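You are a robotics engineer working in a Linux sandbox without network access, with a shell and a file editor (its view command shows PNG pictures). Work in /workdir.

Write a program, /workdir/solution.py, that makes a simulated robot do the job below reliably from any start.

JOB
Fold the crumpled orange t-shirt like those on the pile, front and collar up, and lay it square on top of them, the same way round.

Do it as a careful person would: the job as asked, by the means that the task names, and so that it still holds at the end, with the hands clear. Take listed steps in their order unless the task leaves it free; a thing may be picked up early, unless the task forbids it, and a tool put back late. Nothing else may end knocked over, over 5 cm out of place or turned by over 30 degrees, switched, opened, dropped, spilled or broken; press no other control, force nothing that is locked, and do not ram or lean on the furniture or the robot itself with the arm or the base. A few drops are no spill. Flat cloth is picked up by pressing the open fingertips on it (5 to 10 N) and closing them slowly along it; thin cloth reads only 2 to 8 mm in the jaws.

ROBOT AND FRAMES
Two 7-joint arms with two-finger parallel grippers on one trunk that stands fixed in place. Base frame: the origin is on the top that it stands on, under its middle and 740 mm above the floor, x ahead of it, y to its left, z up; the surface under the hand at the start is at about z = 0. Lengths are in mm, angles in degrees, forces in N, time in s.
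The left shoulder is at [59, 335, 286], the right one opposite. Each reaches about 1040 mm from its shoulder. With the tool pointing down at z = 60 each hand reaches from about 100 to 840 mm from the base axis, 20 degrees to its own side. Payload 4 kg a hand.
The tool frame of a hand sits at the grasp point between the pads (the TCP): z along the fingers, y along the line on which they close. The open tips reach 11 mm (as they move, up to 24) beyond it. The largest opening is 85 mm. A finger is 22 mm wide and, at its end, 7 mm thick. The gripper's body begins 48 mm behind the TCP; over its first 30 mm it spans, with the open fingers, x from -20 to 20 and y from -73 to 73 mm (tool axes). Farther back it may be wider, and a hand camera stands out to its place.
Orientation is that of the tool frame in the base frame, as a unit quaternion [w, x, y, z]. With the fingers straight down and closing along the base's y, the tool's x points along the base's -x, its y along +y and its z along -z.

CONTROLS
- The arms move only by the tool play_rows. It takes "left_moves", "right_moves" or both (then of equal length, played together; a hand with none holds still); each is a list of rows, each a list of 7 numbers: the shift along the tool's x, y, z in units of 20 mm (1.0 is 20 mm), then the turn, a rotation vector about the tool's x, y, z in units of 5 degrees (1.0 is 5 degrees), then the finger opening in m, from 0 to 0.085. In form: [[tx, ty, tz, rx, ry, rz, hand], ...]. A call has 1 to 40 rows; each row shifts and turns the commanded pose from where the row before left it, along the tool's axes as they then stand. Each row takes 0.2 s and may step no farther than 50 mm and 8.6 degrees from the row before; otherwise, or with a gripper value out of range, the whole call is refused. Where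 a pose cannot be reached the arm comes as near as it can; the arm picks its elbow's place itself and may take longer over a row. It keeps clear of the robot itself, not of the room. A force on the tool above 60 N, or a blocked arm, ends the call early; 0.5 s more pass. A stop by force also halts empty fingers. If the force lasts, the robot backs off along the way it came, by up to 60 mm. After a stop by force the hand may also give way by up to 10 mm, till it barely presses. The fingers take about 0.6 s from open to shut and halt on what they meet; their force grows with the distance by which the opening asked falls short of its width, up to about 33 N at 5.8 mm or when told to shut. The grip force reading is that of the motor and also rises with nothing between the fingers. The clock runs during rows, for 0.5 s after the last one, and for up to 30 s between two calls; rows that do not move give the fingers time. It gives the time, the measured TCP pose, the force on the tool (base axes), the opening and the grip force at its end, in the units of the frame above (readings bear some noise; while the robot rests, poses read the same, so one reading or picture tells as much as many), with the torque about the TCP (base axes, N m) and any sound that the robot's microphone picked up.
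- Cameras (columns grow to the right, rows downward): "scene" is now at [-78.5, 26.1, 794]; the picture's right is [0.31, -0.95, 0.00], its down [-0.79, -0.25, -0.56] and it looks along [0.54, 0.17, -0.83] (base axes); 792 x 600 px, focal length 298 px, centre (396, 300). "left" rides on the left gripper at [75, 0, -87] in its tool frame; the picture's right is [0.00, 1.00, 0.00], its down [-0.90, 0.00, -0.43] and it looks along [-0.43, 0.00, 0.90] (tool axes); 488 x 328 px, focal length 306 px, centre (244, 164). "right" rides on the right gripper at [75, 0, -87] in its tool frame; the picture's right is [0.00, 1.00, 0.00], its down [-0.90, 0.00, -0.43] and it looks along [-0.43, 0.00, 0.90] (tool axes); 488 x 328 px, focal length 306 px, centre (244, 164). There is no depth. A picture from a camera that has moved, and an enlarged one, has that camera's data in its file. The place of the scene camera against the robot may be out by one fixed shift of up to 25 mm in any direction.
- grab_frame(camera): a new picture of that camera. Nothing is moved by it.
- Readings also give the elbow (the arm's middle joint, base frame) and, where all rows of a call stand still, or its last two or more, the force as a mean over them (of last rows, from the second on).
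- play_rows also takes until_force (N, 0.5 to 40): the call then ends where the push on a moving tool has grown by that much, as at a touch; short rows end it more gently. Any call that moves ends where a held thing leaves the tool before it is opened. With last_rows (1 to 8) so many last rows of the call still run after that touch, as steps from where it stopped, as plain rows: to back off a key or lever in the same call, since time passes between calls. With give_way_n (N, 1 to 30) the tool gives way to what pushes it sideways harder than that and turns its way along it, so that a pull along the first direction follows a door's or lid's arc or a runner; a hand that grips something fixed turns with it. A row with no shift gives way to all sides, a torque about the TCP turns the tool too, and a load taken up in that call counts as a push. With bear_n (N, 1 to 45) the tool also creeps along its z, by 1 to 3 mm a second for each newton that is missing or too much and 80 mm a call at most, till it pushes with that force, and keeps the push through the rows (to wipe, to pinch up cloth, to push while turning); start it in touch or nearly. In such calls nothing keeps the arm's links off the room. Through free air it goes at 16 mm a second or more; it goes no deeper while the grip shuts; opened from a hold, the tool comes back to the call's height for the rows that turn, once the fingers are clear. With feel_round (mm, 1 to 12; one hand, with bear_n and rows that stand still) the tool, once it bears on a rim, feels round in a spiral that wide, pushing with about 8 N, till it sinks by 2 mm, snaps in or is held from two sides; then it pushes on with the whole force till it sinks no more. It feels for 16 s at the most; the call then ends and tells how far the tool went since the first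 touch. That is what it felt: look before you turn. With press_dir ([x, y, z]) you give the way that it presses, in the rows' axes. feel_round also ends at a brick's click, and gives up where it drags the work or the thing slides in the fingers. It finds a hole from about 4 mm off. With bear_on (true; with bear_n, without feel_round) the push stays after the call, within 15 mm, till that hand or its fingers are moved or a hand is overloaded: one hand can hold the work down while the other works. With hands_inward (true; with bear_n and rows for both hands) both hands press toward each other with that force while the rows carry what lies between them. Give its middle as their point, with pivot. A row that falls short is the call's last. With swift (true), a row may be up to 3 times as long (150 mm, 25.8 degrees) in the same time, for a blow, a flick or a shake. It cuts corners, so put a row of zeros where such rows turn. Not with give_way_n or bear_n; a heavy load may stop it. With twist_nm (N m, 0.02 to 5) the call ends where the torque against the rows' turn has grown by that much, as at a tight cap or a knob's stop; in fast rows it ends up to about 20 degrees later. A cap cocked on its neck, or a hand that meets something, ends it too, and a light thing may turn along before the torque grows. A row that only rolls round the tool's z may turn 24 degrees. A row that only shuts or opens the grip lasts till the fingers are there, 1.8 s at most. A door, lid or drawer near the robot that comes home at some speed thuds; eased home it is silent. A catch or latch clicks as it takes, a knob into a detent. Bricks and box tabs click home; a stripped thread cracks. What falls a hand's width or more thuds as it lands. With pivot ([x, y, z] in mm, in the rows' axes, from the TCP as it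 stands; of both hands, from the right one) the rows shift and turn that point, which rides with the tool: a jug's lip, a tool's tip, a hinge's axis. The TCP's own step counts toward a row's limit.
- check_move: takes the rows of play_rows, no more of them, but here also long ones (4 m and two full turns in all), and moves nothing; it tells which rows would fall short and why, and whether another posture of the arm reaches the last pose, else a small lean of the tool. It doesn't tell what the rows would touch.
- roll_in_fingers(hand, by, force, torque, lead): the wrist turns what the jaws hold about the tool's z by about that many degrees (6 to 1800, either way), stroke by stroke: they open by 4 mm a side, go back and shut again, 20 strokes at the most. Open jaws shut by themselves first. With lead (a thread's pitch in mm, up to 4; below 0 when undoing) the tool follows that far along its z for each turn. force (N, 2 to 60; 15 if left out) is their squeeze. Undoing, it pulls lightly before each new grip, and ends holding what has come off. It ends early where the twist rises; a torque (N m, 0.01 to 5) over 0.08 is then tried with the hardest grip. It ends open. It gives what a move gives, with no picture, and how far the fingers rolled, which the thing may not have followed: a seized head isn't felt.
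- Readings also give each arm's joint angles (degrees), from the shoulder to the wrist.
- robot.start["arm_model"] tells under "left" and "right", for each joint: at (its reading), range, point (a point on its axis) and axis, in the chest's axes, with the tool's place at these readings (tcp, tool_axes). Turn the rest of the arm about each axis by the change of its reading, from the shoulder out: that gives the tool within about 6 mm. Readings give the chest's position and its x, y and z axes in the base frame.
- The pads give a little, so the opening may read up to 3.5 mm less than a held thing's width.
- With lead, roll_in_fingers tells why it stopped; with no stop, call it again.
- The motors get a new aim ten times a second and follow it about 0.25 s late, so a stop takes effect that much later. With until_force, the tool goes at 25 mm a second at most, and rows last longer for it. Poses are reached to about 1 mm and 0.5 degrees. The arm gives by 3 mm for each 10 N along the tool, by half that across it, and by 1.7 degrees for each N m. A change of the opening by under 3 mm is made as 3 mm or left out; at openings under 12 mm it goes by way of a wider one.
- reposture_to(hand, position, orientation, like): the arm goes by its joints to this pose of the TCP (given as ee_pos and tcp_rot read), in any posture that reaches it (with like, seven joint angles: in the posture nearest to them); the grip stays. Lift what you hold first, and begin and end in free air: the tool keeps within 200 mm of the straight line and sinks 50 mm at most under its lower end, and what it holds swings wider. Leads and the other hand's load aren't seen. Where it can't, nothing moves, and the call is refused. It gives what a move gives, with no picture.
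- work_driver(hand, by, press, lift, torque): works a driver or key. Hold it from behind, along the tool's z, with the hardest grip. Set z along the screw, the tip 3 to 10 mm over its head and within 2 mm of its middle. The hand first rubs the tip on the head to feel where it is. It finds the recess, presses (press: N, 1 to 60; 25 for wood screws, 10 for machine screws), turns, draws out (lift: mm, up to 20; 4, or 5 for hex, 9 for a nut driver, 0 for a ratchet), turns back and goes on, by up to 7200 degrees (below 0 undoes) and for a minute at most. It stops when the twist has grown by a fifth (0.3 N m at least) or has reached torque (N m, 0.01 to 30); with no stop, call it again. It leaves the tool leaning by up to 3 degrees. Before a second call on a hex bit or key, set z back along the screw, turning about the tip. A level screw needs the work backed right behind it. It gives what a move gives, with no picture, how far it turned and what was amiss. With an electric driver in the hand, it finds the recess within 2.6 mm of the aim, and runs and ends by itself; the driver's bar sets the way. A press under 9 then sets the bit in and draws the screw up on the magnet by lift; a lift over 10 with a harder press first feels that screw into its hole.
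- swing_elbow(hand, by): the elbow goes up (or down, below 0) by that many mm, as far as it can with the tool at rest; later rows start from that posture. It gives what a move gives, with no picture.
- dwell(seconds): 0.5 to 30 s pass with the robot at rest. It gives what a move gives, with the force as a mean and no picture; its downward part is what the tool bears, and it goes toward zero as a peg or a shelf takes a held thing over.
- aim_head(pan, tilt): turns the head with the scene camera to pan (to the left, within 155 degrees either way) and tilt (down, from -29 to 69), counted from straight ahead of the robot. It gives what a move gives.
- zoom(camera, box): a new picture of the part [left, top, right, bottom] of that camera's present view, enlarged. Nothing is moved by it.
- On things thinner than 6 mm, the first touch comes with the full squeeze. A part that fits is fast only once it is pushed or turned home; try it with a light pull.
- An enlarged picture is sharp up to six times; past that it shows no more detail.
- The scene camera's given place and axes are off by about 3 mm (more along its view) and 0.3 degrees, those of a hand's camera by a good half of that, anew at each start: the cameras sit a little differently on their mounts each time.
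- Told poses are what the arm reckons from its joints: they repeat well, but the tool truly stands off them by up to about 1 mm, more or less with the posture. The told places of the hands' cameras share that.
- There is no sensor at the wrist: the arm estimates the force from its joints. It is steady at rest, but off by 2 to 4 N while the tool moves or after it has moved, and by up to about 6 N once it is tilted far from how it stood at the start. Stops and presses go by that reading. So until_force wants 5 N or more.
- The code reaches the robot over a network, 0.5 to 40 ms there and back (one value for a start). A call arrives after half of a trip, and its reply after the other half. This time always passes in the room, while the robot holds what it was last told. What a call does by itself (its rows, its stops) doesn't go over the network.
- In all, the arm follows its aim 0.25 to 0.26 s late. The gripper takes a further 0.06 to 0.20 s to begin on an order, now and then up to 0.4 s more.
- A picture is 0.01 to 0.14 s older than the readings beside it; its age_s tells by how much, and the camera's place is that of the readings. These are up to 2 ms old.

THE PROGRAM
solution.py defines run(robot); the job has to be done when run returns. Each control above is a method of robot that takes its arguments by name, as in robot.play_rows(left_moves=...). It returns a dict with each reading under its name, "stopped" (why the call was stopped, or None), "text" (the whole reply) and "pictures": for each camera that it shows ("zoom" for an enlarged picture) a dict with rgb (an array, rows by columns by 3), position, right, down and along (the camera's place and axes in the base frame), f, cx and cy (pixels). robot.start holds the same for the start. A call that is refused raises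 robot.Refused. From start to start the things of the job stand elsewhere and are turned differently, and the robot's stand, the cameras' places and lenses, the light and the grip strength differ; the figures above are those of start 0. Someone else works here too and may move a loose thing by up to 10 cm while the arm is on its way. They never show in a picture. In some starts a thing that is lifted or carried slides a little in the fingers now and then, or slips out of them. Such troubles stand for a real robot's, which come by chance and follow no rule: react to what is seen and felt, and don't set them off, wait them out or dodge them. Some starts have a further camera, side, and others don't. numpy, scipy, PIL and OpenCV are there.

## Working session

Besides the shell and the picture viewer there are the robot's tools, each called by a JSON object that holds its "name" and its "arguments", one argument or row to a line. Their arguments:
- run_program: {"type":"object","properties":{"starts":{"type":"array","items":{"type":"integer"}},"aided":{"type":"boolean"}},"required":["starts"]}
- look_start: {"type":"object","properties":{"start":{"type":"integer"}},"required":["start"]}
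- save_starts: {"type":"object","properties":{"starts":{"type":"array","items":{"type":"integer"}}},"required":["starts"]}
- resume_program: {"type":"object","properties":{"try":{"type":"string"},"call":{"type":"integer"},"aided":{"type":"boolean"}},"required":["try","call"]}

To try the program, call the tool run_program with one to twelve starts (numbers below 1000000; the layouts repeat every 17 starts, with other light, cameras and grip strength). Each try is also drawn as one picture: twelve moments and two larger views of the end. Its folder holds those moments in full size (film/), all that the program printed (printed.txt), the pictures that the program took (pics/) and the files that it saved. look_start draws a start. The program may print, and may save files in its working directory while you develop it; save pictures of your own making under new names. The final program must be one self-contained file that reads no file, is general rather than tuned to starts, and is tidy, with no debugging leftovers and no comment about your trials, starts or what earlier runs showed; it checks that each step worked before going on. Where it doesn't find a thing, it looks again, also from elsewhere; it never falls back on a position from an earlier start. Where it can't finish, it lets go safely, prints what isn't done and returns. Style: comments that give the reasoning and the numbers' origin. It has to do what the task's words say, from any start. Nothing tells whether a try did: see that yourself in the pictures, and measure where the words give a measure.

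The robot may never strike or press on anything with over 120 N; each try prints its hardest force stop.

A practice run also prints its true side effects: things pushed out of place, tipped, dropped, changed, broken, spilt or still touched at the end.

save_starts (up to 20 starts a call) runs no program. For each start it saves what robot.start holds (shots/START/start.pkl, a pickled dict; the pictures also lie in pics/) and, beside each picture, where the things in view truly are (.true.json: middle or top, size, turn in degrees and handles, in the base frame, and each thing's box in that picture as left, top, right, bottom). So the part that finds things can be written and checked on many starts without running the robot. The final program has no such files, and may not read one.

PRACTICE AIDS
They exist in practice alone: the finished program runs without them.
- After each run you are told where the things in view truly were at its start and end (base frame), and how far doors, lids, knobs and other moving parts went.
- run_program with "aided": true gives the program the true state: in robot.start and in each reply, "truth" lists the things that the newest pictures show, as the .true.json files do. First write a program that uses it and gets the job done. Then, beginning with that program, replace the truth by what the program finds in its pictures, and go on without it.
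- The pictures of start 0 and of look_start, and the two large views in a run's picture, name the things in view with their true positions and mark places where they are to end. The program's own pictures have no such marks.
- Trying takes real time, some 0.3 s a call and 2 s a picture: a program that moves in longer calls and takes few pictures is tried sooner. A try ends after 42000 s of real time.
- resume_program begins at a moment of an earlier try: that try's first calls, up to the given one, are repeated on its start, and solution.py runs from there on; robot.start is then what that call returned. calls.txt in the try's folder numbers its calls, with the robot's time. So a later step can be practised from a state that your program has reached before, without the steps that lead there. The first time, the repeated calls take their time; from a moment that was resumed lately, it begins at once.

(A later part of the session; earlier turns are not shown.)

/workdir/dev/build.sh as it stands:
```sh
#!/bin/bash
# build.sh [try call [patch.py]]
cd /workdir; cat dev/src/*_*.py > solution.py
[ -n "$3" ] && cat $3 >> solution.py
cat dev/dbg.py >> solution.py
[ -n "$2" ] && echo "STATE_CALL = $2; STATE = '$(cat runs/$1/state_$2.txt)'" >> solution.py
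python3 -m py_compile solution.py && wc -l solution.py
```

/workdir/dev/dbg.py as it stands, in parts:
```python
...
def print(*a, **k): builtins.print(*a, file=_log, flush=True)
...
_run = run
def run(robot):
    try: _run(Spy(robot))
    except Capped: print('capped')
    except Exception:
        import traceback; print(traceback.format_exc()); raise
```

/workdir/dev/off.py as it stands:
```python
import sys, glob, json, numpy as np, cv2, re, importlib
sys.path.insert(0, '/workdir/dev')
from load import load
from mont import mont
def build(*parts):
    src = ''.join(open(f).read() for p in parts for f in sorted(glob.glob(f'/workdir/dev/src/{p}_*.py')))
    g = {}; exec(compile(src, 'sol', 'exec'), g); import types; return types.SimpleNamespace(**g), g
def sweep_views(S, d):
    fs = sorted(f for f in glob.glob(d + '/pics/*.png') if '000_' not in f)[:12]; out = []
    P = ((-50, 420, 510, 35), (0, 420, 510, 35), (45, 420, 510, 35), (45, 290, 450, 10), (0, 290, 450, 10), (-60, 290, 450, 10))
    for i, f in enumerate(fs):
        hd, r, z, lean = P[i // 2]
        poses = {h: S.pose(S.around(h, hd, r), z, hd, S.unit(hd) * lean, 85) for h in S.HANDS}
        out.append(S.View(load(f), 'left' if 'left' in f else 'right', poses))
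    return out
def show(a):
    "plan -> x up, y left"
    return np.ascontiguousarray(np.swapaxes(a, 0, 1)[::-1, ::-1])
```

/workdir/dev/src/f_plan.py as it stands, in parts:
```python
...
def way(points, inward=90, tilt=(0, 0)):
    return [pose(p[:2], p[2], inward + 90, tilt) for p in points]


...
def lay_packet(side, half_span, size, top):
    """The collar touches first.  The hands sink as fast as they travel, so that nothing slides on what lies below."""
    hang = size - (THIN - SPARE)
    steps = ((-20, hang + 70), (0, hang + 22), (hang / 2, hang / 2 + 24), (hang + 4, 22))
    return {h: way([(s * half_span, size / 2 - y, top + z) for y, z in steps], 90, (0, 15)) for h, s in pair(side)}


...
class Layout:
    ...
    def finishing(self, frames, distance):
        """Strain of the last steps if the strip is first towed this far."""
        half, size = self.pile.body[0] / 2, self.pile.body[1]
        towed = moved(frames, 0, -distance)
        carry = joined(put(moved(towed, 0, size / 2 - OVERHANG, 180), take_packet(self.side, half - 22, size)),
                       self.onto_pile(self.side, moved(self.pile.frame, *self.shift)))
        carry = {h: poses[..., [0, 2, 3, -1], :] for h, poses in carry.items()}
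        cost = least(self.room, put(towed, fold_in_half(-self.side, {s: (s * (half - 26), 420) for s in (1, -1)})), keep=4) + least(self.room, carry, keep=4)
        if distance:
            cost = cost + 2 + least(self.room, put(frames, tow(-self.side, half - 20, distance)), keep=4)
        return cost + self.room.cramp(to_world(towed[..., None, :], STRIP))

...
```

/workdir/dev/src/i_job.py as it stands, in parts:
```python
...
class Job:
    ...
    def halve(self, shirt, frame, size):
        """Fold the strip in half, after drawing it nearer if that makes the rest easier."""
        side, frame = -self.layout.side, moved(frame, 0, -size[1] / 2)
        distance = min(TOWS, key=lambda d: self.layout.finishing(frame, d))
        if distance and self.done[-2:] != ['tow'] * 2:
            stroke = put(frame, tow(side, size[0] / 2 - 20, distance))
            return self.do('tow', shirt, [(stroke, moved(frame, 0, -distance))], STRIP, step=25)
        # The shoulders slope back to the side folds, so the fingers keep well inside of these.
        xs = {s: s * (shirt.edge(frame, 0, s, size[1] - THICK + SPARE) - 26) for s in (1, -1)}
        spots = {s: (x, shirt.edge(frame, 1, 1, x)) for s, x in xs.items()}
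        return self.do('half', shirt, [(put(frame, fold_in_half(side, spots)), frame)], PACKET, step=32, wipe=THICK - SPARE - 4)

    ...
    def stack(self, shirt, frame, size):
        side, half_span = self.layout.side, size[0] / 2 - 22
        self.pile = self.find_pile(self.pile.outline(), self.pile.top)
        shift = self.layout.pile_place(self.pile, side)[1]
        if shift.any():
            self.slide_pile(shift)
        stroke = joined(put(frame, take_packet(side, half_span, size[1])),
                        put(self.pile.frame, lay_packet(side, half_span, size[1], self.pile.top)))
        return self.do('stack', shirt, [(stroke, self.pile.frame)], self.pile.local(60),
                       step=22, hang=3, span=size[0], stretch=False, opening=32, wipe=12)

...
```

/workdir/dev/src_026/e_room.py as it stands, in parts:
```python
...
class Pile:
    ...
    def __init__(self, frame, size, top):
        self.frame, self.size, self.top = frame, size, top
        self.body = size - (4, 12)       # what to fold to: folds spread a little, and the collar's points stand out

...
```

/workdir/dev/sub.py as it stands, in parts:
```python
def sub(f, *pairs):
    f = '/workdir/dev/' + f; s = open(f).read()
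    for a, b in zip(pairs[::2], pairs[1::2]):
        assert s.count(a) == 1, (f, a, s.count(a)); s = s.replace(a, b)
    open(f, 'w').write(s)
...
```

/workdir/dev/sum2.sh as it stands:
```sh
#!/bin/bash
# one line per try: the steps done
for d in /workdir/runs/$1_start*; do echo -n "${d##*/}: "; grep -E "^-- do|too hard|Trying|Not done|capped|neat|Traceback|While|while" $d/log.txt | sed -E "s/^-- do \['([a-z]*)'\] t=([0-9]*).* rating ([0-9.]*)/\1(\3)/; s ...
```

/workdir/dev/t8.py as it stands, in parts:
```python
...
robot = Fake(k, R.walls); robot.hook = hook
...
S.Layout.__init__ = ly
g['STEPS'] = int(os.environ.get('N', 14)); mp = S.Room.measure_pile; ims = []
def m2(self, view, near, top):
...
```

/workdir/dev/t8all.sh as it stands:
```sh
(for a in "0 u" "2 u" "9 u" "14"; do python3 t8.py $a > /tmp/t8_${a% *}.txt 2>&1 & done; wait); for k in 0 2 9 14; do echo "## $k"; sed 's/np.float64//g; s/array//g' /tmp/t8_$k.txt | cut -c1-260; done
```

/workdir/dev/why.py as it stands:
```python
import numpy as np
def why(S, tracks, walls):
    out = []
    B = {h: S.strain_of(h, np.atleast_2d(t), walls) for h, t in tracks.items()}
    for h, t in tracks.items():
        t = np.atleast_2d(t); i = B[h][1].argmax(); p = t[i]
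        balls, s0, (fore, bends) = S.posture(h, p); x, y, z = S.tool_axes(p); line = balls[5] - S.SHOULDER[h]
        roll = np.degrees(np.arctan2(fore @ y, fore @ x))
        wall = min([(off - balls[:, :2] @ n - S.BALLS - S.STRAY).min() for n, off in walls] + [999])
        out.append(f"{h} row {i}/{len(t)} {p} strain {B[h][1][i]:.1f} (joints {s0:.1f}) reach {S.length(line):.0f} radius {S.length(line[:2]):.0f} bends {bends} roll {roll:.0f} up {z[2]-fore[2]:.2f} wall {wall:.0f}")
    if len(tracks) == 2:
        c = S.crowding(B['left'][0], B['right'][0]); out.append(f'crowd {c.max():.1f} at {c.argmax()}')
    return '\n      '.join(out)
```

```bash
cd /workdir/dev; python3 - <<'E'
from sub import *
sub('src/i_job.py', "step=22, hang=3, span=size[0], stretch=False, opening=32, wipe=12)", "step=22, hang=3, opening=32, wipe=WIPE)")
sub('src/f_plan.py', '''    """The collar touches first.  The hands sink as fast as they travel, so that nothing slides on what lies below."""
''', '''    """The collar touches first.  The hands sink as fast as they travel, so that nothing slides on what lies below.

    They come 8 mm closer than they took hold: drawn taut, the fold would widen and stand up as a ridge.
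    """
''', "way([(s * half_span, size / 2 - y, top + z)", "way([(s * (half_span - 4), size / 2 - y, top + z)")
sub('src/e_room.py', "size - (4, 12)", "size - (7, 12)")
sub('src/i_job.py', "- 26) for s in (1, -1)}", "- 25) for s in (1, -1)}")
sub('src/f_plan.py', "(half - 26)", "(half - 25)")
sub('dbg.py', """def run(robot):
""", """def run(robot):
    global WIPE
    WIPE = (0, 22)[int(robot.start['pictures']['left']['rgb'].sum()) % 2]; print('WIPE', WIPE)
""")
E
sed -i 's/half - 26/half - 25/' t15.py; python3 t15.py | head -12; ./t8all.sh
```

```text
0 [259.  19. 326.] [175. 306. 250.]
0 0 60 half 154.7 [array([150., 136., 168.]), array([-87., -85., -82.])] stack 5.4 tow 1.5 cramp 0.0
0 0 90 half 72.1 [array([154., 139., 172.]), array([-86., -85., -82.])] stack 5.3 tow 1.8 cramp 0.0
0 0 120 half 11.2 [array([-21.,  14.,  45.]), array([-88., -86., -84.])] stack 5.4 tow 1.8 cramp 0.0
0 0 150 half 5.2 [array([-15.,  20.,  48.]), array([-87., -86., -83.])] stack 5.5 tow 2.4 cramp 0.0
0 0 180 half 7.2 [array([-9., 25., 51.]), array([-87., -86., -82.])] stack 5.5 tow 4.9 cramp 0.0
0 15 60 half 214.1 [array([ 157.,  152., -175.]), array([-81., -77., -70.])] stack 7.2 tow 1.5 cramp 0.0
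0 15 90 half 135.0 [array([ 164.,  160., -172.]), array([-81., -78., -70.])] stack 7.2 tow 1.8 cramp 0.0
0 15 120 half 65.7 [array([-8., 38., 62.]), array([-81., -78., -69.])] stack 7.2 tow 1.8 cramp 0.0
0 15 150 half 20.8 [array([ 1., 45., 65.]), array([-81., -78., -69.])] stack 6.6 tow 2.4 cramp 0.0
0 15 180 half 16.4 [array([-169., -129., -112.]), array([-82., -78., -68.])] stack 6.2 tow 4.9 cramp 0.0
30 15 60 half 186.7 [array([ 162.,  152., -178.]), array([-78., -74., -64.])] stack 5.6 tow 1.5 cramp 0.0
## 0
{'frame': ([656., 484.,  46.]), 'size': ([199., 235.]), 'top': (35.0), 'body': ([192., 223.])} {'shift': ([0., 0.]), 'side': 1, 'flat': ([245.,  26., 326.]), 'drags': {'left': ([336., 565., 194.]), 'right': ([189.,  19., 306.])}, 'spread': ([175., 306., 250.])
   look [0.2, 1.5, 0.0, 0.0, 0.0]  wall 100(sweep) arm 167(look_at) lim 15(approachr6) err 0 repost 6
heap True rating 0.4 plans [0.0, 0.4, 0.2] t 49.7 -> 68.6 cpu 0.4  wall 178(approach) arm 176(approach) lim 14(carryl6) err 0 repost 0
   look [0.0]  wall 170(look_at) arm 114(look_at) lim 21(look_atl6) err 0 repost 1
tip True rating 0.4 plans [0.0, 0.6, 0.2] t 74.7 -> 95.5 cpu 0.4  wall 170(release) arm 121(approach) lim 13(carryl6) err 0 repost 1
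   look [0.0]  wall 156(look_at) arm 138(look_at) lim 33(look_atl6) err 0 repost 0
spread True rating 0.5 plans [0.0, 0.0, 0.4] t 97.6 -> 113.5 cpu 0.6  wall 120(release) arm 153(approach) lim 9(releasel4) err 0 repost 0
   look [0.0]  wall 76(look_at) arm 148(look_at) lim 18(look_atl4) err 0 repost 1
spread True rating 1.0 plans [0.0, 0.1, 0.4] t 119.0 -> 140.0 cpu 0.8  wall 80(approach) arm 181(approach) lim 6(pinchl4) err 0 repost 1
   look [0.0]  wall 69(look_at) arm 155(look_at) lim 19(look_atl4) err 0 repost 0
hem False rating 113.5 plans [] t 142.5 -> 142.5 cpu 0.0 
   look [] 
hem True rating 1.9 plans [0.0, 0.7, 0.9] t 142.5 -> 162.8 cpu 0.6  wall 104(approach) arm 74(lead) lim 10(leadl4) err 0 repost 1
   look [0.2]  wall 200(look_at) arm 93(look_at) lim 17(look_atl6) err 0 repost 1
hem True rating 5.2 plans [1.9, 0.6, 0.9] t 169.1 -> 196.5 cpu 0.9  wall 188(carry) arm 51(pinch) lim 8(leadl4) err 0 repost 1
   look [0.1]  wall 204(look_at) arm 96(look_at) lim 17(look_atl6) err 0 repost 3
side True rating 0.0 plans [0.0, 0.0] t 209.0 -> 228.5 cpu 0.6  wall 192(approach) arm 206(approach) lim 21(approachl6) err 0 repost 2
   look [0.0]  wall 176(look_at) arm 163(look_at) lim 24(look_atl6) err 0 repost 0
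side True rating 0.9 plans [0.0, 0.3] t 230.8 -> 246.7 cpu 0.4  wall 177(approach) arm 124(approach) lim 10(pinchl4) err 0 repost 1
   look [0.0]  wall 197(look_at) arm 126(look_at) lim 18(look_atl6) err 0 repost 0
tow True rating 4.2 plans [32.1, 0.6, 1.5] t 249.0 -> 263.2 cpu 0.4  wall 190(approach) arm 69(release) lim 12(releaser4) err 0 repost 1
   look [20.4, 1.1]  wall 202(look_at) arm 70(look_at) lim 12(look_atr6) err 0 repost 1
half True rating 7.7 plans [2.2, 2.5] t 269.5 -> 285.7 cpu 0.4  wall 198(lead) arm 71(pinch) lim 3(releaser4) err 0 repost 1
Traceback (most recent call last):
  File "/workdir/dev/t8.py", line 82, in <module>
    S.run(robot); print('end', robot.r['t'], time.process_time(), W['pile'], notes())
    ~~~~~^^^^^^^
  File "sol", line 1718, in run
  File "sol", line 1672, in step
  File "sol", line 1672, in <genexpr>
  File "sol", line 1643, in fold
  File "sol", line 1632, in stack
NameError: name 'WIPE' is not defined
## 2
{'frame': ([ 131., -553.,  -89.]), 'size': ([200., 236.]), 'top': (33.90317590935367), 'body': ([193., 224.])} {'shift': ([  0., 160.]), 'side': -1, 'flat': ([399., 110., 170.]), 'drags': {'left': ([406.,  89., 184.]), 'right': ([ 455., -429.,   10.])}, 'sprea
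   look [0.3, 1.1, 0.0, 0.2, 0.2]  wall 102(sweep) arm 182(look_at) lim 7(feelr4) err 0 repost 4
heap True rating 0.5 plans [0.0, 1.3, 0.1] t 40.2 -> 62.9 cpu 0.4  wall 121(approach) arm 150(approach) lim 10(pinchr4) err 0 repost 1
   look [0.3]  wall 117(look_at) arm 221(look_at) lim 20(look_atr6) err 0 repost 0
tip True rating 0.2 plans [0.2, 0.7, 0.2] t 65.8 -> 81.5 cpu 0.3  wall 116(approach) arm 228(approach) lim 11(carryr6) err 0 repost 0
   look [0.3]  wall 117(look_at) arm 229(look_at) lim 21(look_atr6) err 0 repost 0
spread True rating 2.5 plans [0.0, 0.9, 1.7] t 84.4 -> 99.9 cpu 0.6  wall 73(carry) arm 242(release) lim 4(releaser4) err 0 repost 0
   look [1.7]  wall 178(look_at) arm 144(look_at) lim 12(look_atr4) err 0 repost 0
spread True rating 3.0 plans [0.1, 1.7, 1.5] t 102.8 -> 121.0 cpu 0.7  wall 59(stretch) arm 104(approach) lim 2(releaser4) err 0 repost 0
   look [2.4]  wall 173(look_at) arm 145(look_at) lim 11(look_atr4) err 0 repost 0
hem True rating 1.4 plans [0.6, 0.6, 0.2] t 124.1 -> 144.1 cpu 0.5  wall 76(pinch) arm 55(carry) lim 11(releasel4) err 0 repost 0
   look [0.0]  wall 100(look_at) arm 60(look_at) lim 18(look_atl6) err 0 repost 0
hem True rating 2.8 plans [4.7, 0.7, 1.8, 0.7] t 146.8 -> 174.4 cpu 0.8  wall 70(release) arm 49(carry) lim 10(releasel4) err 0 repost 2
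   look [0.0]  wall 52(look_at) arm 132(look_at) lim 14(look_atr6) err 0 repost 1
side True rating 3.5 plans [0.3, 1.7] t 180.3 -> 191.3 cpu 0.4  wall 90(approach) arm 94(approach) lim 5(pinchr4) err 0 repost 0
   look [0.0]  wall 176(look_at) arm 221(look_at) lim 25(look_atr4) err 0 repost 2
side True rating 0.1 plans [0.0, 0.2] t 199.4 -> 216.7 cpu 0.4  wall 56(pinch) arm 208(approach) lim 13(releaser4) err 0 repost 1
   look [0.0]  wall 83(look_at) arm 100(look_at) lim 21(look_atr6) err 0 repost 0
half True rating 1.1 plans [1.8, 0.0] t 219.0 -> 231.2 cpu 0.4  wall 92(approach) arm 42(approach) lim 16(releasel4) err 0 repost 0
push [  0. 160.] [2.2, 0.2, 0.1] 253.5  wall 49(look_at) arm 51(look_at) lim 12(pushr4) err 0 repost 2
Traceback (most recent call last):
  File "/workdir/dev/t8.py", line 82, in <module>
    S.run(robot); print('end', robot.r['t'], time.process_time(), W['pile'], notes())
    ~~~~~^^^^^^^
  File "sol", line 1718, in run
  File "sol", line 1672, in step
  File "sol", line 1672, in <genexpr>
  File "sol", line 1643, in fold
  File "sol", line 1632, in stack
NameError: name 'WIPE' is not defined
## 9
{'frame': ([  80., -502.,  -89.]), 'size': ([202., 238.]), 'top': (31.62854065925677), 'body': ([195., 226.])} {'shift': ([  0., 200.]), 'side': -1, 'flat': ([329., 145., 176.]), 'drags': {'left': ([406.,  96., 184.]), 'right': ([ 441., -429.,   10.])}, 'sprea
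   look [0.3, 1.4, 0.5, 0.0, 2.7]  wall 69(look_at) arm 84(look_at) lim 9(look_atr7) err 0 repost 5
heap True rating 0.6 plans [0.4, 1.0, 0.7] t 46.7 -> 71.3 cpu 0.4  wall 85(approach) arm 128(approach) lim 13(carryr6) err 0 repost 1
   look [0.1]  wall 121(look_at) arm 269(look_at) lim 27(look_atl6) err 0 repost 2
tip True rating 0.2 plans [0.1, 1.0, 0.1] t 80.2 -> 98.9 cpu 0.4  wall 121(approach) arm 259(carry) lim 11(carryr6) err 0 repost 1
   look [0.1]  wall 121(look_at) arm 252(look_at) lim 24(look_atl6) err 0 repost 1
spread True rating 6.2 plans [0.0, 9.4, 9.3, 9.4, 133.9, -1.2] t 104.8 -> 125.9 cpu 0.8  wall 59(lead) arm 69(carry) lim 6(carryl6) err 0 repost 1
   look [0.4]  wall 84(look_at) arm 78(look_at) lim 19(look_atr6) err 0 repost 2
spread True rating 11.3 plans [7.2, 7.2, 7.2, 7.2, 7.2, 7.2, 7.3, 8.3, 64.4, 10.1, 10.1, 10.1, 108.6, -2.6] t 134.6 -> 153.0 cpu 1.1  wall 45(carry) arm 46(approach) lim 7(stretchl6) err 0 repost 0
   look [-25.9]  wall 62(look_at) arm 144(look_at) lim 19(look_atr6) err 0 repost 0
hem True rating 3.7 plans [0.3, 1.6, 0.5] t 155.9 -> 174.2 cpu 0.5  wall 94(pinch) arm 53(carry) lim 5(releasel4) err 0 repost 0
   look [0.0, 0.7]  wall 83(look_at) arm 62(look_at) lim 13(look_atl4) err 0 repost 0
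hem True rating 4.7 plans [7.5, 0.9, 3.6, 1.4] t 178.8 -> 200.6 cpu 0.6  wall 87(release) arm 45(approach) lim 5(releasel4) err 0 repost 0
   look [109.0, 10.1, 37.9, 89.5, 88.4, 56.8, 7.5, 1.2, 35.1, 5.0, 46.1, 18.2, 6.1, 38.1, 18.7, 8.2, 67.2]  wall 73(look_at) arm 26(look_at) lim 9(look_atl4) err 0 repost 2
side True rating 5.0 plans [0.4, 2.6] t 217.0 -> 231.8 cpu 0.4  wall 95(approach) arm 55(approach) lim 5(pinchr4) err 0 repost 1
   look [0.0]  wall 101(look_at) arm 179(look_at) lim 20(look_atl6) err 0 repost 0
side True rating 0.1 plans [0.0, 0.0] t 234.3 -> 251.6 cpu 0.4  wall 51(pinch) arm 182(approach) lim 18(releaser4) err 0 repost 1
   look [0.5]  wall 159(look_at) arm 239(look_at) lim 20(look_atl6) err 0 repost 0
half True rating 1.1 plans [7.9, 7.9, 7.9, 10.7, 7.9, 12.6, 7.9, 7.9, 7.9, 0.2] t 254.1 -> 271.0 cpu 0.7  wall 121(release) arm 16(approach) lim 8(releasel4) err 0 repost 1
push [  0. 240.] [0.1, 0.5, 0.1] 295.2  wall 85(look_at) arm 45(look_at) lim 10(pushr4) err 0 repost 2
Traceback (most recent call last):
  File "/workdir/dev/t8.py", line 82, in <module>
    S.run(robot); print('end', robot.r['t'], time.process_time(), W['pile'], notes())
    ~~~~~^^^^^^^
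  File "sol", line 1718, in run
  File "sol", line 1672, in step
  File "sol", line 1672, in <genexpr>
  File "sol", line 1643, in fold
  File "sol", line 1632, in stack
NameError: name 'WIPE' is not defined
## 14
{'frame': ([619., 448.,  46.]), 'size': ([198., 235.]), 'top': (35.0), 'body': ([191., 223.])} {'shift': ([0., 0.]), 'side': 1, 'flat': ([231.,  19., 326.]), 'drags': {'left': ([266., 530., 204.]), 'right': ([154., -16., 306.])}, 'spread': ([175., 299., 240.])
   look [0.1, 1.5, 0.0, 0.0, 0.0]  wall 100(sweep) arm 176(look_at) lim 15(approachr6) err 0 repost 6
heap True rating 0.4 plans [0.0, 0.3, 0.2] t 49.5 -> 68.2 cpu 0.5  wall 152(release) arm 146(approach) lim 13(carryl6) err 0 repost 0
   look [0.0]  wall 164(look_at) arm 105(look_at) lim 25(look_atl4) err 0 repost 0
tip True rating 0.4 plans [0.0, 0.7, 0.2] t 71.3 -> 86.4 cpu 0.4  wall 152(release) arm 117(approach) lim 13(carryl6) err 0 repost 0
   look [0.0]  wall 168(look_at) arm 108(look_at) lim 26(look_atl4) err 0 repost 0
spread True rating 0.6 plans [0.0, 0.0, 0.4] t 88.5 -> 104.8 cpu 0.7  wall 153(pinch) arm 131(approach) lim 11(releasel4) err 0 repost 0
   look [0.0]  wall 129(look_at) arm 124(look_at) lim 19(look_atl4) err 0 repost 1
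spread True rating 0.8 plans [0.0, 0.1, 0.2] t 110.3 -> 128.3 cpu 0.7  wall 134(approach) arm 127(release) lim 8(pinchl4) err 0 repost 0
   look [0.2]  wall 120(look_at) arm 120(look_at) lim 21(look_atl4) err 0 repost 1
hem False rating 109.8 plans [] t 133.8 -> 133.8 cpu 0.0 
   look [] 
hem True rating 2.1 plans [0.0, 0.9, 0.9] t 133.8 -> 154.5 cpu 0.5  wall 126(approach) arm 74(lead) lim 9(leadl4) err 0 repost 1
   look [0.2]  wall 200(look_at) arm 108(look_at) lim 16(look_atl6) err 0 repost 1
side True rating 0.0 plans [0.0, 0.0] t 161.0 -> 174.5 cpu 0.4  wall 208(approach) arm 170(approach) lim 18(approachl6) err 0 repost 0
   look [0.0]  wall 170(look_at) arm 149(look_at) lim 25(look_atl6) err 0 repost 0
side True rating 1.1 plans [0.1, 0.7] t 176.8 -> 189.7 cpu 0.6  wall 170(approach) arm 133(approach) lim 7(pinchl4) err 0 repost 0
   look [0.0]  wall 194(look_at) arm 114(look_at) lim 17(look_atl6) err 0 repost 1
tow True rating 4.4 plans [39.6, 0.4, 1.5] t 195.0 -> 209.0 cpu 0.7  wall 190(approach) arm 79(release) lim 12(releaser4) err 0 repost 1
   look [51.9, 0.4, 0.5]  wall 202(look_at) arm 73(look_at) lim 15(look_atr6) err 0 repost 1
half True rating 7.7 plans [3.7, 2.5] t 217.2 -> 235.3 cpu 0.4  wall 189(approach) arm 72(pinch) lim 1(releaser4) err 0 repost 1
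Traceback (most recent call last):
  File "/workdir/dev/t8.py", line 82, in <module>
    S.run(robot); print('end', robot.r['t'], time.process_time(), W['pile'], notes())
    ~~~~~^^^^^^^
  File "sol", line 1718, in run
  File "sol", line 1672, in step
  File "sol", line 1672, in <genexpr>
  File "sol", line 1643, in fold
  File "sol", line 1632, in stack
NameError: name 'WIPE' is not defined
```

```bash
cd /workdir/dev; sed -i "s/^g\['STEPS'\] = /g['WIPE'] = 22; g['STEPS'] = /" t8.py; ./t8all.sh | grep -E "^##|stack|end|Try|Not|push"; cp -r src src_027; ./build.sh
```

```text
## 0
stack True rating 5.8 plans [36.2, 1.4, 0.3, 0.2, 2.1] t 293.9 -> 317.9 cpu 0.5  wall 192(lead) arm 74(pinch) lim 10(pinchl4) err 0 repost 1
end 325.5 33.175710551 [655. 484.  46.]  wall 194(look_at) arm 124(look_at) lim 33(look_atl4) err 0 repost 1
## 2
push [  0. 160.] [2.2, 0.2, 0.1] 253.5  wall 49(look_at) arm 51(look_at) lim 12(pushr4) err 0 repost 2
stack True rating 1.4 plans [0.3, 0.2, 0.0, 3.4] t 255.4 -> 282.7 cpu 0.8  wall 64(lead) arm 31(release) lim 17(releaser4) err 0 repost 2
push [   0. -166.] [0.0, 0.0, 0.0] 304.6  wall 119(approach) arm 77(look_at) lim 16(pushr4) err 0 repost 3
end 306.7 39.803653156 [ 123. -555.  -89.]  wall 241(look_at) arm 156(look_at) lim 17(look_atr6) err 0 repost 0
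## 9
push [  0. 240.] [0.1, 0.5, 0.1] 295.2  wall 85(look_at) arm 45(look_at) lim 10(pushr4) err 0 repost 2
stack True rating 2.1 plans [0.4, 0.2, 0.0, 1.5] t 297.3 -> 327.4 cpu 0.6  wall 46(lead) arm 24(release) lim 14(leadl4) err 0 repost 3
push [   0. -246.] [-1.2, 0.0, 1.1] 347.3  wall 36(approach) arm 55(look_at) lim 8(pushr4) err 0 repost 2
end 352.2 39.748227163 [  73. -505.  -89.]  wall 74(look_at) arm 186(look_at) lim 12(look_atr6) err 0 repost 0
## 14
stack True rating 5.4 plans [31.8, 1.3, 0.4, 0.2, 0.1] t 251.1 -> 276.8 cpu 0.7  wall 193(approach) arm 75(pinch) lim 8(pinchl4) err 0 repost 1
end 285.9 27.883891753 [619. 448.  46.]  wall 200(look_at) arm 117(look_at) lim 11(look_atl6) err 0 repost 2
1823 solution.py
```

{"name": "run_program", "arguments": {
  "starts": [35,37,39,40,41,42,44,46,48,60,62,87],
  "aided": true
}}

```text
start 35: the program ran to its end; ended at 610 s after 268 calls; force stops 0; side effects: none; picture: runs/027_start35/film.png
truly, at the start (base frame, mm): small t-shirt middle [384.0, 225.0, 24.0], its own corners (two of the hem, then the upper outer ends) [[365.0, 161.0, 1.0], [462.0, 212.0, 1.0], [341.0, 274.0, 1.0], [434.0, 203.0, 11.0]], the middle of its top edge [343.0, 224.0, 2.0], 22% lying open; folded small t-shirt middle [655.0, 484.0, 31.0], turned 46.0 degrees; folded small t-shirt middle [661.0, 489.0, 10.0], turned 44.0 degrees
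truly, at the end (base frame, mm): small t-shirt middle [389.0, 212.0, 5.0], its own corners (two of the hem, then the upper outer ends) [[392.0, -66.0, 5.0], [139.0, 109.0, 9.0], [298.0, 373.0, 1.0], [570.0, 187.0, 9.0]], the middle of its top edge [497.0, 374.0, 6.0], 92% lying open; shallow wash basket middle [-211.0, 83.0, 28.0], turned 53.0 degrees

start 37: the program ran to its end; ended at 405 s after 193 calls; force stops 0; side effects: none; picture: runs/027_start37/film.png
truly, at the start (base frame, mm): small t-shirt middle [387.0, 251.0, 24.0], its own corners (two of the hem, then the upper outer ends) [[331.0, 215.0, 1.0], [438.0, 190.0, 1.0], [387.0, 316.0, 1.0], [410.0, 201.0, 11.0]], the middle of its top edge [356.0, 277.0, 2.0], 22% lying open; folded small t-shirt middle [655.0, 484.0, 31.0], turned 46.0 degrees; folded small t-shirt middle [661.0, 489.0, 10.0], turned 44.0 degrees
truly, at the end (base frame, mm): small t-shirt middle [656.0, 481.0, 58.0], its own corners (two of the hem, then the upper outer ends) [[542.0, 472.0, 47.0], [629.0, 577.0, 48.0], [652.0, 512.0, 47.0], [622.0, 444.0, 61.0]], the middle of its top edge [566.0, 544.0, 43.0], 28% lying open

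start 39: the program ran to its end; ended at 466 s after 204 calls; force stops 0; side effects: none; picture: runs/027_start39/film.png
truly, at the start (base frame, mm): small t-shirt middle [361.0, 213.0, 24.0], its own corners (two of the hem, then the upper outer ends) [[331.0, 154.0, 1.0], [435.0, 187.0, 1.0], [327.0, 269.0, 1.0], [406.0, 183.0, 11.0]], the middle of its top edge [321.0, 220.0, 2.0], 22% lying open; folded small t-shirt middle [655.0, 484.0, 31.0], turned 46.0 degrees; folded small t-shirt middle [661.0, 489.0, 10.0], turned 44.0 degrees
truly, at the end (base frame, mm): small t-shirt middle [661.0, 472.0, 57.0], its own corners (two of the hem, then the upper outer ends) [[557.0, 482.0, 48.0], [638.0, 558.0, 49.0], [606.0, 520.0, 49.0], [621.0, 435.0, 52.0]], the middle of its top edge [557.0, 534.0, 43.0], 29% lying open

start 40: the program ran to its end; ended at 397 s after 183 calls; force stops 0; side effects: none; picture: runs/027_start40/film.png
truly, at the start (base frame, mm): small t-shirt middle [343.0, 235.0, 24.0], its own corners (two of the hem, then the upper outer ends) [[301.0, 184.0, 1.0], [410.0, 194.0, 1.0], [322.0, 297.0, 1.0], [381.0, 196.0, 11.0]], the middle of its top edge [305.0, 251.0, 2.0], 22% lying open; folded small t-shirt middle [655.0, 484.0, 31.0], turned 46.0 degrees; folded small t-shirt middle [661.0, 489.0, 10.0], turned 44.0 degrees
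truly, at the end (base frame, mm): small t-shirt middle [662.0, 477.0, 55.0], its own corners (two of the hem, then the upper outer ends) [[565.0, 491.0, 51.0], [632.0, 549.0, 56.0], [643.0, 517.0, 55.0], [603.0, 455.0, 52.0]], the middle of its top edge [569.0, 541.0, 43.0], 29% lying open

start 41: the program ran to its end; ended at 387 s after 175 calls; force stops 0; side effects: none; picture: runs/027_start41/film.png
truly, at the start (base frame, mm): small t-shirt middle [413.0, 222.0, 24.0], its own corners (two of the hem, then the upper outer ends) [[355.0, 191.0, 1.0], [460.0, 159.0, 1.0], [417.0, 287.0, 1.0], [433.0, 172.0, 11.0]], the middle of its top edge [384.0, 251.0, 2.0], 22% lying open; folded small t-shirt middle [655.0, 484.0, 31.0], turned 46.0 degrees; folded small t-shirt middle [661.0, 489.0, 10.0], turned 44.0 degrees
truly, at the end (base frame, mm): small t-shirt middle [661.0, 468.0, 58.0], its own corners (two of the hem, then the upper outer ends) [[567.0, 490.0, 57.0], [630.0, 563.0, 51.0], [632.0, 508.0, 52.0], [611.0, 479.0, 59.0]], the middle of its top edge [566.0, 531.0, 43.0], 28% lying open

start 42: the program ran to its end; ended at 467 s after 207 calls; force stops 0; side effects: none; picture: runs/027_start42/film.png
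truly, at the start (base frame, mm): small t-shirt middle [330.0, 263.0, 24.0], its own corners (two of the hem, then the upper outer ends) [[298.0, 205.0, 1.0], [404.0, 235.0, 1.0], [298.0, 320.0, 1.0], [374.0, 231.0, 11.0]], the middle of its top edge [290.0, 271.0, 2.0], 22% lying open; folded small t-shirt middle [655.0, 484.0, 31.0], turned 46.0 degrees; folded small t-shirt middle [661.0, 489.0, 10.0], turned 44.0 degrees
truly, at the end (base frame, mm): small t-shirt middle [668.0, 478.0, 58.0], its own corners (two of the hem, then the upper outer ends) [[571.0, 496.0, 46.0], [639.0, 559.0, 52.0], [683.0, 528.0, 51.0], [610.0, 452.0, 43.0]], the middle of its top edge [579.0, 550.0, 43.0], 27% lying open

start 44: the program ran to its end; ended at 625 s after 278 calls; force stops 0; side effects: none; picture: runs/027_start44/film.png
truly, at the start (base frame, mm): small t-shirt middle [422.0, 281.0, 24.0], its own corners (two of the hem, then the upper outer ends) [[386.0, 225.0, 1.0], [493.0, 249.0, 1.0], [393.0, 340.0, 1.0], [464.0, 247.0, 11.0]], the middle of its top edge [382.0, 292.0, 2.0], 22% lying open; folded small t-shirt middle [655.0, 484.0, 31.0], turned 46.0 degrees; folded small t-shirt middle [661.0, 489.0, 10.0], turned 44.0 degrees
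truly, at the end (base frame, mm): small t-shirt middle [352.0, 223.0, 5.0], its own corners (two of the hem, then the upper outer ends) [[290.0, -9.0, 17.0], [128.0, 101.0, 12.0], [300.0, 376.0, 1.0], [383.0, 317.0, 26.0]], the middle of its top edge [483.0, 377.0, 2.0], 74% lying open; folded small t-shirt middle [655.0, 484.0, 31.0], turned 46.0 degrees; folded small t-shirt middle [661.0, 489.0, 10.0], turned 44.0 degrees

start 46: the program ran to its end; ended at 569 s after 267 calls; force stops 0; side effects: none; picture: runs/027_start46/film.png
truly, at the start (base frame, mm): small t-shirt middle [377.0, 169.0, 24.0], its own corners (two of the hem, then the upper outer ends) [[329.0, 124.0, 1.0], [438.0, 119.0, 1.0], [365.0, 233.0, 1.0], [409.0, 125.0, 11.0]], the middle of its top edge [342.0, 189.0, 2.0], 22% lying open; folded small t-shirt middle [655.0, 484.0, 31.0], turned 46.0 degrees; folded small t-shirt middle [661.0, 489.0, 10.0], turned 44.0 degrees
truly, at the end (base frame, mm): small t-shirt middle [658.0, 473.0, 55.0], its own corners (two of the hem, then the upper outer ends) [[553.0, 496.0, 47.0], [633.0, 562.0, 47.0], [642.0, 505.0, 47.0], [647.0, 525.0, 66.0]], the middle of its top edge [565.0, 529.0, 43.0], 28% lying open

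start 48: the program ran to its end; ended at 384 s after 180 calls; force stops 0; side effects: none; picture: runs/027_start48/film.png
truly, at the start (base frame, mm): small t-shirt middle [336.0, 188.0, 24.0], its own corners (two of the hem, then the upper outer ends) [[310.0, 127.0, 1.0], [412.0, 168.0, 1.0], [298.0, 241.0, 1.0], [383.0, 161.0, 11.0]], the middle of its top edge [295.0, 192.0, 2.0], 22% lying open; folded small t-shirt middle [619.0, 448.0, 31.0], turned 46.0 degrees; folded small t-shirt middle [626.0, 454.0, 10.0], turned 44.0 degrees
truly, at the end (base frame, mm): small t-shirt middle [625.0, 439.0, 56.0], its own corners (two of the hem, then the upper outer ends) [[536.0, 475.0, 55.0], [602.0, 521.0, 47.0], [642.0, 482.0, 50.0], [601.0, 445.0, 53.0]], the middle of its top edge [532.0, 507.0, 43.0], 27% lying open

start 60: the program ran to its end; ended at 650 s after 281 calls; force stops 0; side effects: fd pile was pushed out of place; fd tee is still touched; picture: runs/027_start60/film.png
truly, at the start (base frame, mm): small t-shirt middle [139.0, -98.0, 24.0], its own corners (two of the hem, then the upper outer ends) [[134.0, -32.0, 1.0], [62.0, -115.0, 1.0], [197.0, -128.0, 1.0], [85.0, -96.0, 11.0]], the middle of its top edge [177.0, -83.0, 2.0], 22% lying open
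truly, at the end (base frame, mm): small t-shirt middle [265.0, -258.0, 40.0], its own corners (two of the hem, then the upper outer ends) [[252.0, -109.0, 2.0], [295.0, -95.0, 16.0], [299.0, -288.0, 54.0], [269.0, -285.0, 37.0]], the middle of its top edge [307.0, -222.0, 33.0], 24% lying open; folded small t-shirt middle [391.0, -429.0, 31.0], turned -55.0 degrees; folded small t-shirt middle [361.0, -448.0, 10.0], turned -56.0 degrees; shallow wash basket middle [408.0, 390.0, 28.0], turned -82.0 degrees

start 62: the program ran to its end; ended at 540 s after 255 calls; force stops 0; side effects: none; picture: runs/027_start62/film.png
truly, at the start (base frame, mm): small t-shirt middle [142.0, -131.0, 24.0], its own corners (two of the hem, then the upper outer ends) [[150.0, -65.0, 1.0], [63.0, -131.0, 1.0], [192.0, -173.0, 1.0], [89.0, -117.0, 11.0]], the middle of its top edge [182.0, -124.0, 2.0], 22% lying open; folded small t-shirt middle [129.0, -555.0, 31.0], turned -89.0 degrees; folded small t-shirt middle [128.0, -563.0, 10.0], turned -91.0 degrees
truly, at the end (base frame, mm): small t-shirt middle [125.0, -583.0, 54.0], its own corners (two of the hem, then the upper outer ends) [[206.0, -520.0, 50.0], [227.0, -603.0, 50.0], [148.0, -553.0, 47.0], [169.0, -597.0, 53.0]], the middle of its top edge [231.0, -538.0, 44.0], 29% lying open; folded small t-shirt middle [133.0, -573.0, 31.0], turned -71.0 degrees; folded small t-shirt middle [138.0, -574.0, 10.0], turned -72.0 degrees

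start 87: the program ran to its end; ended at 464 s after 217 calls; force stops 0; side effects: none; picture: runs/027_start87/film.png
truly, at the start (base frame, mm): small t-shirt middle [160.0, -136.0, 24.0], its own corners (two of the hem, then the upper outer ends) [[168.0, -70.0, 1.0], [81.0, -137.0, 1.0], [210.0, -177.0, 1.0], [107.0, -122.0, 11.0]], the middle of its top edge [200.0, -129.0, 2.0], 22% lying open; folded small t-shirt middle [129.0, -555.0, 31.0], turned -89.0 degrees; folded small t-shirt middle [128.0, -563.0, 10.0], turned -91.0 degrees
truly, at the end (base frame, mm): small t-shirt middle [127.0, -576.0, 57.0], its own corners (two of the hem, then the upper outer ends) [[186.0, -535.0, 50.0], [228.0, -607.0, 53.0], [177.0, -565.0, 51.0], [127.0, -513.0, 53.0]], the middle of its top edge [212.0, -527.0, 43.0], 27% lying open; folded small t-shirt middle [135.0, -573.0, 31.0], turned -74.0 degrees; folded small t-shirt middle [140.0, -572.0, 10.0], turned -75.0 degrees
```

```bash
cd /workdir/dev; ./sum2.sh 027; grep WIPE ../runs/027_start*/log.txt | sed 's/.*start//' | tr '\n' ' '; echo; python3 meas.py 027 "half stack"; cat z2.py; ls ../runs/027_start37/pics | tail -12
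```

```text
027_start35: heap(0.4) tip(0.9) spread(0.5) spread(1.1) hem(114.8) X hem(2.0) hem(2.2) side(0.0) side(0.9) tow(1.9) half(5.7) stack(5.1) neat False heap(0.4) tip(0.4) spread(0.5) spread(0.4) hem(111.0) X hem(2.0) hem(2.2) capped 
027_start37: heap(0.4) tip(0.4) spread(0.4) spread(0.5) hem(7.6) hem(2.4) side(0.0) side(0.9) tow(3.1) half(9.7) stack(5.1) neat True 
027_start39: heap(0.4) tip(0.5) spread(0.4) spread(1.0) hem(5.8) hem(2.2) hem(2.9) side(0.0) side(0.9) tow(2.4) half(6.1) stack(5.1) neat True 
027_start40: heap(0.4) tip(0.6) spread(0.4) spread(0.4) hem(5.0) side(0.0) side(2.2) tow(2.1) half(6.2) stack(5.0) neat True 
027_start41: heap(0.4) tip(0.5) spread(0.5) spread(0.5) hem(119.2) X hem(2.0) side(0.0) side(2.2) tow(2.1) half(5.5) stack(5.1) neat True 
027_start42: heap(0.4) tip(0.5) spread(0.5) spread(0.4) hem(36.3) X hem(7.3) hem(6.2) hem(2.0) side(0.0) side(2.2) tow(2.1) half(7.0) stack(5.3) neat True 
027_start44: heap(0.4) tip(0.5) spread(0.4) spread(1.0) spread(1.1) hem(108.5) X hem(1.9) hem(2.0) side(0.0) side(0.9) tow(2.3) half(8.1) heap(0.4) tip(0.5) spread(0.4) spread(0.4) hem(105.7) X hem(1.9) hem(5.2) side(0.1) capped 
027_start46: heap(0.4) tip(1.1) spread(0.4) spread(0.7) spread(0.5) spread(0.7) spread(1.9) spread(2.2) hem(107.7) X hem(1.9) hem(4.4) side(2.1) side(1.0) tow(1.8) half(6.2) stack(5.1) neat True 
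027_start48: heap(0.5) tip(0.5) spread(0.5) spread(4.4) hem(10.6) X hem(109.4) X hem(10.6) side(0.2) side(7.5) tow(3.7) half(10.3) stack(5.9) neat True 
027_start60: heap(0.8) tip(0.1) spread(6.2) spread(10.6) hem(3.3) hem(5.2) hem(3.5) side(9.5) heap(0.1) tip(0.1) spread(6.2) hem(3.3) side(4.3) side(0.1) half(3.4) stack(1.8) [a move ended early: a hand fell short] heap(0.6) capped 
027_start62: heap(0.8) tip(0.1) spread(2.6) spread(14.6) [no free way for the hands] spread(15.5) [no free way for the hands] spread(14.9) [no free way for the hands] heap(0.1) tip(0.1) spread(2.6) spread(8.0) [no free way for the hands] spread(2.8) hem(135.6) X hem(1.6) hem(4.1) side(2.8) side(0.1) half(0.5) stack(1.2) neat True 
027_start87: heap(0.8) tip(0.1) spread(2.6) spread(2.8) hem(1.4) spread(2.8) hem(1.4) side(3.2) side(0.1) half(11.1) stack(1.2) neat True 
35/log.txt:WIPE 0 37/log.txt:WIPE 0 39/log.txt:WIPE 22 40/log.txt:WIPE 22 41/log.txt:WIPE 22 42/log.txt:WIPE 22 44/log.txt:WIPE 22 46/log.txt:WIPE 22 48/log.txt:WIPE 0 60/log.txt:WIPE 22 62/log.txt:WIPE 0 87/log.txt:WIPE 22 
027_start35 10 half [192. 206.] full [195. 216.] out [1. 1. 2. 9.] in 15 p10 7 stray 11 fill 0.952
027_start35 11 stack [189. 203.] full [195. 224.] out [ 4.  8.  1. 13.] in 15 p10 9 stray 14 fill 0.941
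027_start37 10 half [192. 208.] full [198. 221.] out [ 3.  1.  3. 11.] in 17 p10 8 stray 13 fill 0.947
027_start37 11 stack [186. 207.] full [198. 216.] out [7. 5. 4. 4.] in 12 p10 7 stray 8 fill 0.955
027_start39 11 half [191. 220.] full [194. 228.] out [1. 2. 2. 5.] in 13 p10 5 stray 7 fill 0.968
027_start39 12 stack [191. 219.] full [202. 231.] out [8. 7. 3. 5.] in 14 p10 9 stray 9 fill 0.942
027_start40 9 half [191. 212.] full [195. 223.] out [ 1.  0.  3. 11.] in 16 p10 6 stray 12 fill 0.959
027_start40 10 stack [187. 215.] full [194. 226.] out [5. 8. 2. 3.] in 12 p10 7 stray 10 fill 0.958
027_start41 9 half [188. 215.] full [191. 222.] out [2. 2. 1. 5.] in 9 p10 5 stray 7 fill 0.973
027_start41 10 stack [190. 213.] full [207. 222.] out [9. 5. 8. 3.] in 15 p10 8 stray 10 fill 0.948
027_start42 11 half [185. 211.] full [187. 216.] out [1. 1. 1. 5.] in 11 p10 4 stray 7 fill 0.974
027_start42 12 stack [181. 216.] full [193. 223.] out [8. 2. 4. 4.] in 14 p10 7 stray 9 fill 0.947
027_start44 11 half [184. 207.] full [189. 231.] out [ 2.  1.  3. 23.] in 15 p10 4 stray 25 fill 0.969
027_start46 14 half [188. 210.] full [190. 217.] out [1. 2. 2. 6.] in 10 p10 4 stray 8 fill 0.969
027_start46 15 stack [192. 207.] full [202. 221.] out [6. 7. 5. 8.] in 13 p10 8 stray 9 fill 0.951
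027_start48 9 half [187. 212.] full [190. 218.] out [1. 1. 1. 5.] in 11 p10 5 stray 6 fill 0.967
027_start48 10 stack [184. 208.] full [191. 220.] out [4. 4. 3. 8.] in 11 p10 6 stray 9 fill 0.956
027_start60 15 half [186. 204.] full [191. 226.] out [ 3.  7.  2. 15.] in 16 p10 5 stray 16 fill 0.96
027_start62 16 half [196. 214.] full [200. 220.] out [1. 0. 2. 6.] in 15 p10 6 stray 8 fill 0.959
027_start62 17 stack [189. 212.] full [201. 218.] out [4. 5. 8. 1.] in 11 p10 7 stray 9 fill 0.956
027_start87 10 half [181. 209.] full [186. 218.] out [3. 1. 2. 7.] in 17 p10 5 stray 7 fill 0.963
027_start87 11 stack [187. 209.] full [196. 231.] out [ 4. 11.  5. 11.] in 16 p10 12 stray 13 fill 0.926
"""z2.py run 'k:first:count ...' [cols]: enlarged pictures by their index in the try"""
from off import *
ims = []
for w in sys.argv[2].split():
    k, a, n = w.split(':'); fs = sorted(glob.glob(f'/workdir/runs/{sys.argv[1]}_start{k}/pics/*zoom*.png'))
    for f in fs[int(a):][:int(n)]:
        im = cv2.imread(f).astype(float); im = np.clip(im * 215 / np.percentile(im, 98), 0, 255).astype('u1')
        cv2.putText(im, k + ' ' + f.split('/')[-1], (4, 320), 0, .5, (0, 255, 255), 1); ims.append(im)
mont(ims, 'm.png', int(sys.argv[3]) if len(sys.argv) > 3 else 4, 488, 328)
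212_right.json
212_right.png
224_left.json
224_left.png
225_left.json
225_left.png
226_zoom.json
226_zoom.png
227_right.json
227_right.png
228_zoom.json
228_zoom.png
```

```bash
cd /workdir/dev; python3 z2.py 027 "35:-2:2 37:-2:2 48:-2:2 62:-2:2 39:-2:2 40:-2:2 41:-2:2 42:-2:2 46:-2:2 87:-2:2" 4; for s in 35 37 48 62 39 40 41 42 46 87; do echo "$s $(grep WIPE ../runs/027_start$s/log.txt) $(grep -B12 '   neat' ../runs/027_start$s/log.txt | grep ' own ' | tail -1 | sed 's/.* neck/neck/')"; grep -B3 '   neat' ../runs/027_start$s/log.txt | grep -E "squared"; grep -B14 '   neat' ../runs/027_start$s/log.txt | grep -E "print area"; done
```

```text
35 WIPE 0 neck [579.0, 541.0, 49.0] open 0.27 top 87.0 corners [[652, 602, 65], [527, 478, 55], [686, 357, 50], [797, 484, 63]]
   squared [array([659., 480.,  55.]), array([189., 203.]), np.float64(15.0)] print
   print area 2448 at [43. -0.] views 1
37 WIPE 0 neck [566.0, 544.0, 43.0] open 0.28 top 83.0 corners [[649, 621, 51], [516, 483, 63], [670, 358, 57], [789, 484, 56]]
   squared [array([651., 489.,  49.]), array([186., 207.]), np.float64(9.0)] print
   print area 2724 at [37.  5.] views 1
48 WIPE 0 neck [532.0, 507.0, 43.0] open 0.27 top 83.0 corners [[603, 574, 47], [483, 428, 44], [632, 313, 59], [753, 445, 51]]
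   squared [array([613., 446.,  51.]), array([185., 208.]), np.float64(9.0)] print
   print area 2584 at [35. -2.] views 1
62 WIPE 0 neck [384.0, -485.0, 44.0] open 0.29 top 77.0 corners [[408, -581, 52], [340, -397, 54], [154, -466, 59], [217, -637, 58]]
   squared [array([ 286., -517.,  -72.]), array([189., 212.]), np.float64(9.0)] print
   print area 2692 at [-38.  -6.] views 1
39 WIPE 22 neck [557.0, 534.0, 43.0] open 0.29 top 83.0 corners [[655, 616, 42], [518, 467, 48], [690, 347, 54], [795, 473, 56]]
   squared [array([653., 482.,  49.]), array([191., 219.]), np.float64(10.0)] print
   print area 2452 at [36.  1.] views 1
40 WIPE 22 neck [569.0, 541.0, 43.0] open 0.29 top 79.0 corners [[639, 620, 45], [522, 470, 50], [691, 353, 44], [796, 482, 53]]
   squared [array([658., 483.,  50.]), array([187., 216.]), np.float64(10.0)] print
   print area 2688 at [31.  3.] views 1
41 WIPE 22 neck [566.0, 531.0, 43.0] open 0.28 top 83.0 corners [[666, 606, 53], [528, 445, 39], [687, 343, 36], [792, 467, 58]]
   squared [array([653., 474.,  49.]), array([189., 213.]), np.float64(10.0)] print
   print area 2548 at [45. -9.] views 1
42 WIPE 22 neck [579.0, 550.0, 43.0] open 0.27 top 84.0 corners [[659, 617, 57], [530, 470, 47], [690, 356, 55], [799, 471, 58]]
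   squared [array([662., 485.,  49.]), array([181., 217.]), np.float64(9.0)] print
   print area 2836 at [45.  6.] views 1
46 WIPE 22 neck [565.0, 529.0, 43.0] open 0.28 top 82.0 corners [[642, 611, 49], [520, 453, 47], [681, 349, 57], [791, 481, 50]]
   squared [array([652., 479.,  53.]), array([192., 207.]), np.float64(9.0)] print
   print area 2748 at [35. -2.] views 1
87 WIPE 22 neck [365.0, -482.0, 43.0] open 0.27 top 83.0 corners [[410, -590, 55], [348, -411, 61], [154, -485, 57], [215, -626, 51]]
   squared [array([ 282., -526.,  -78.]), array([187., 210.]), np.float64(12.0)] print
   print area 2640 at [-42.   1.] views 1
```

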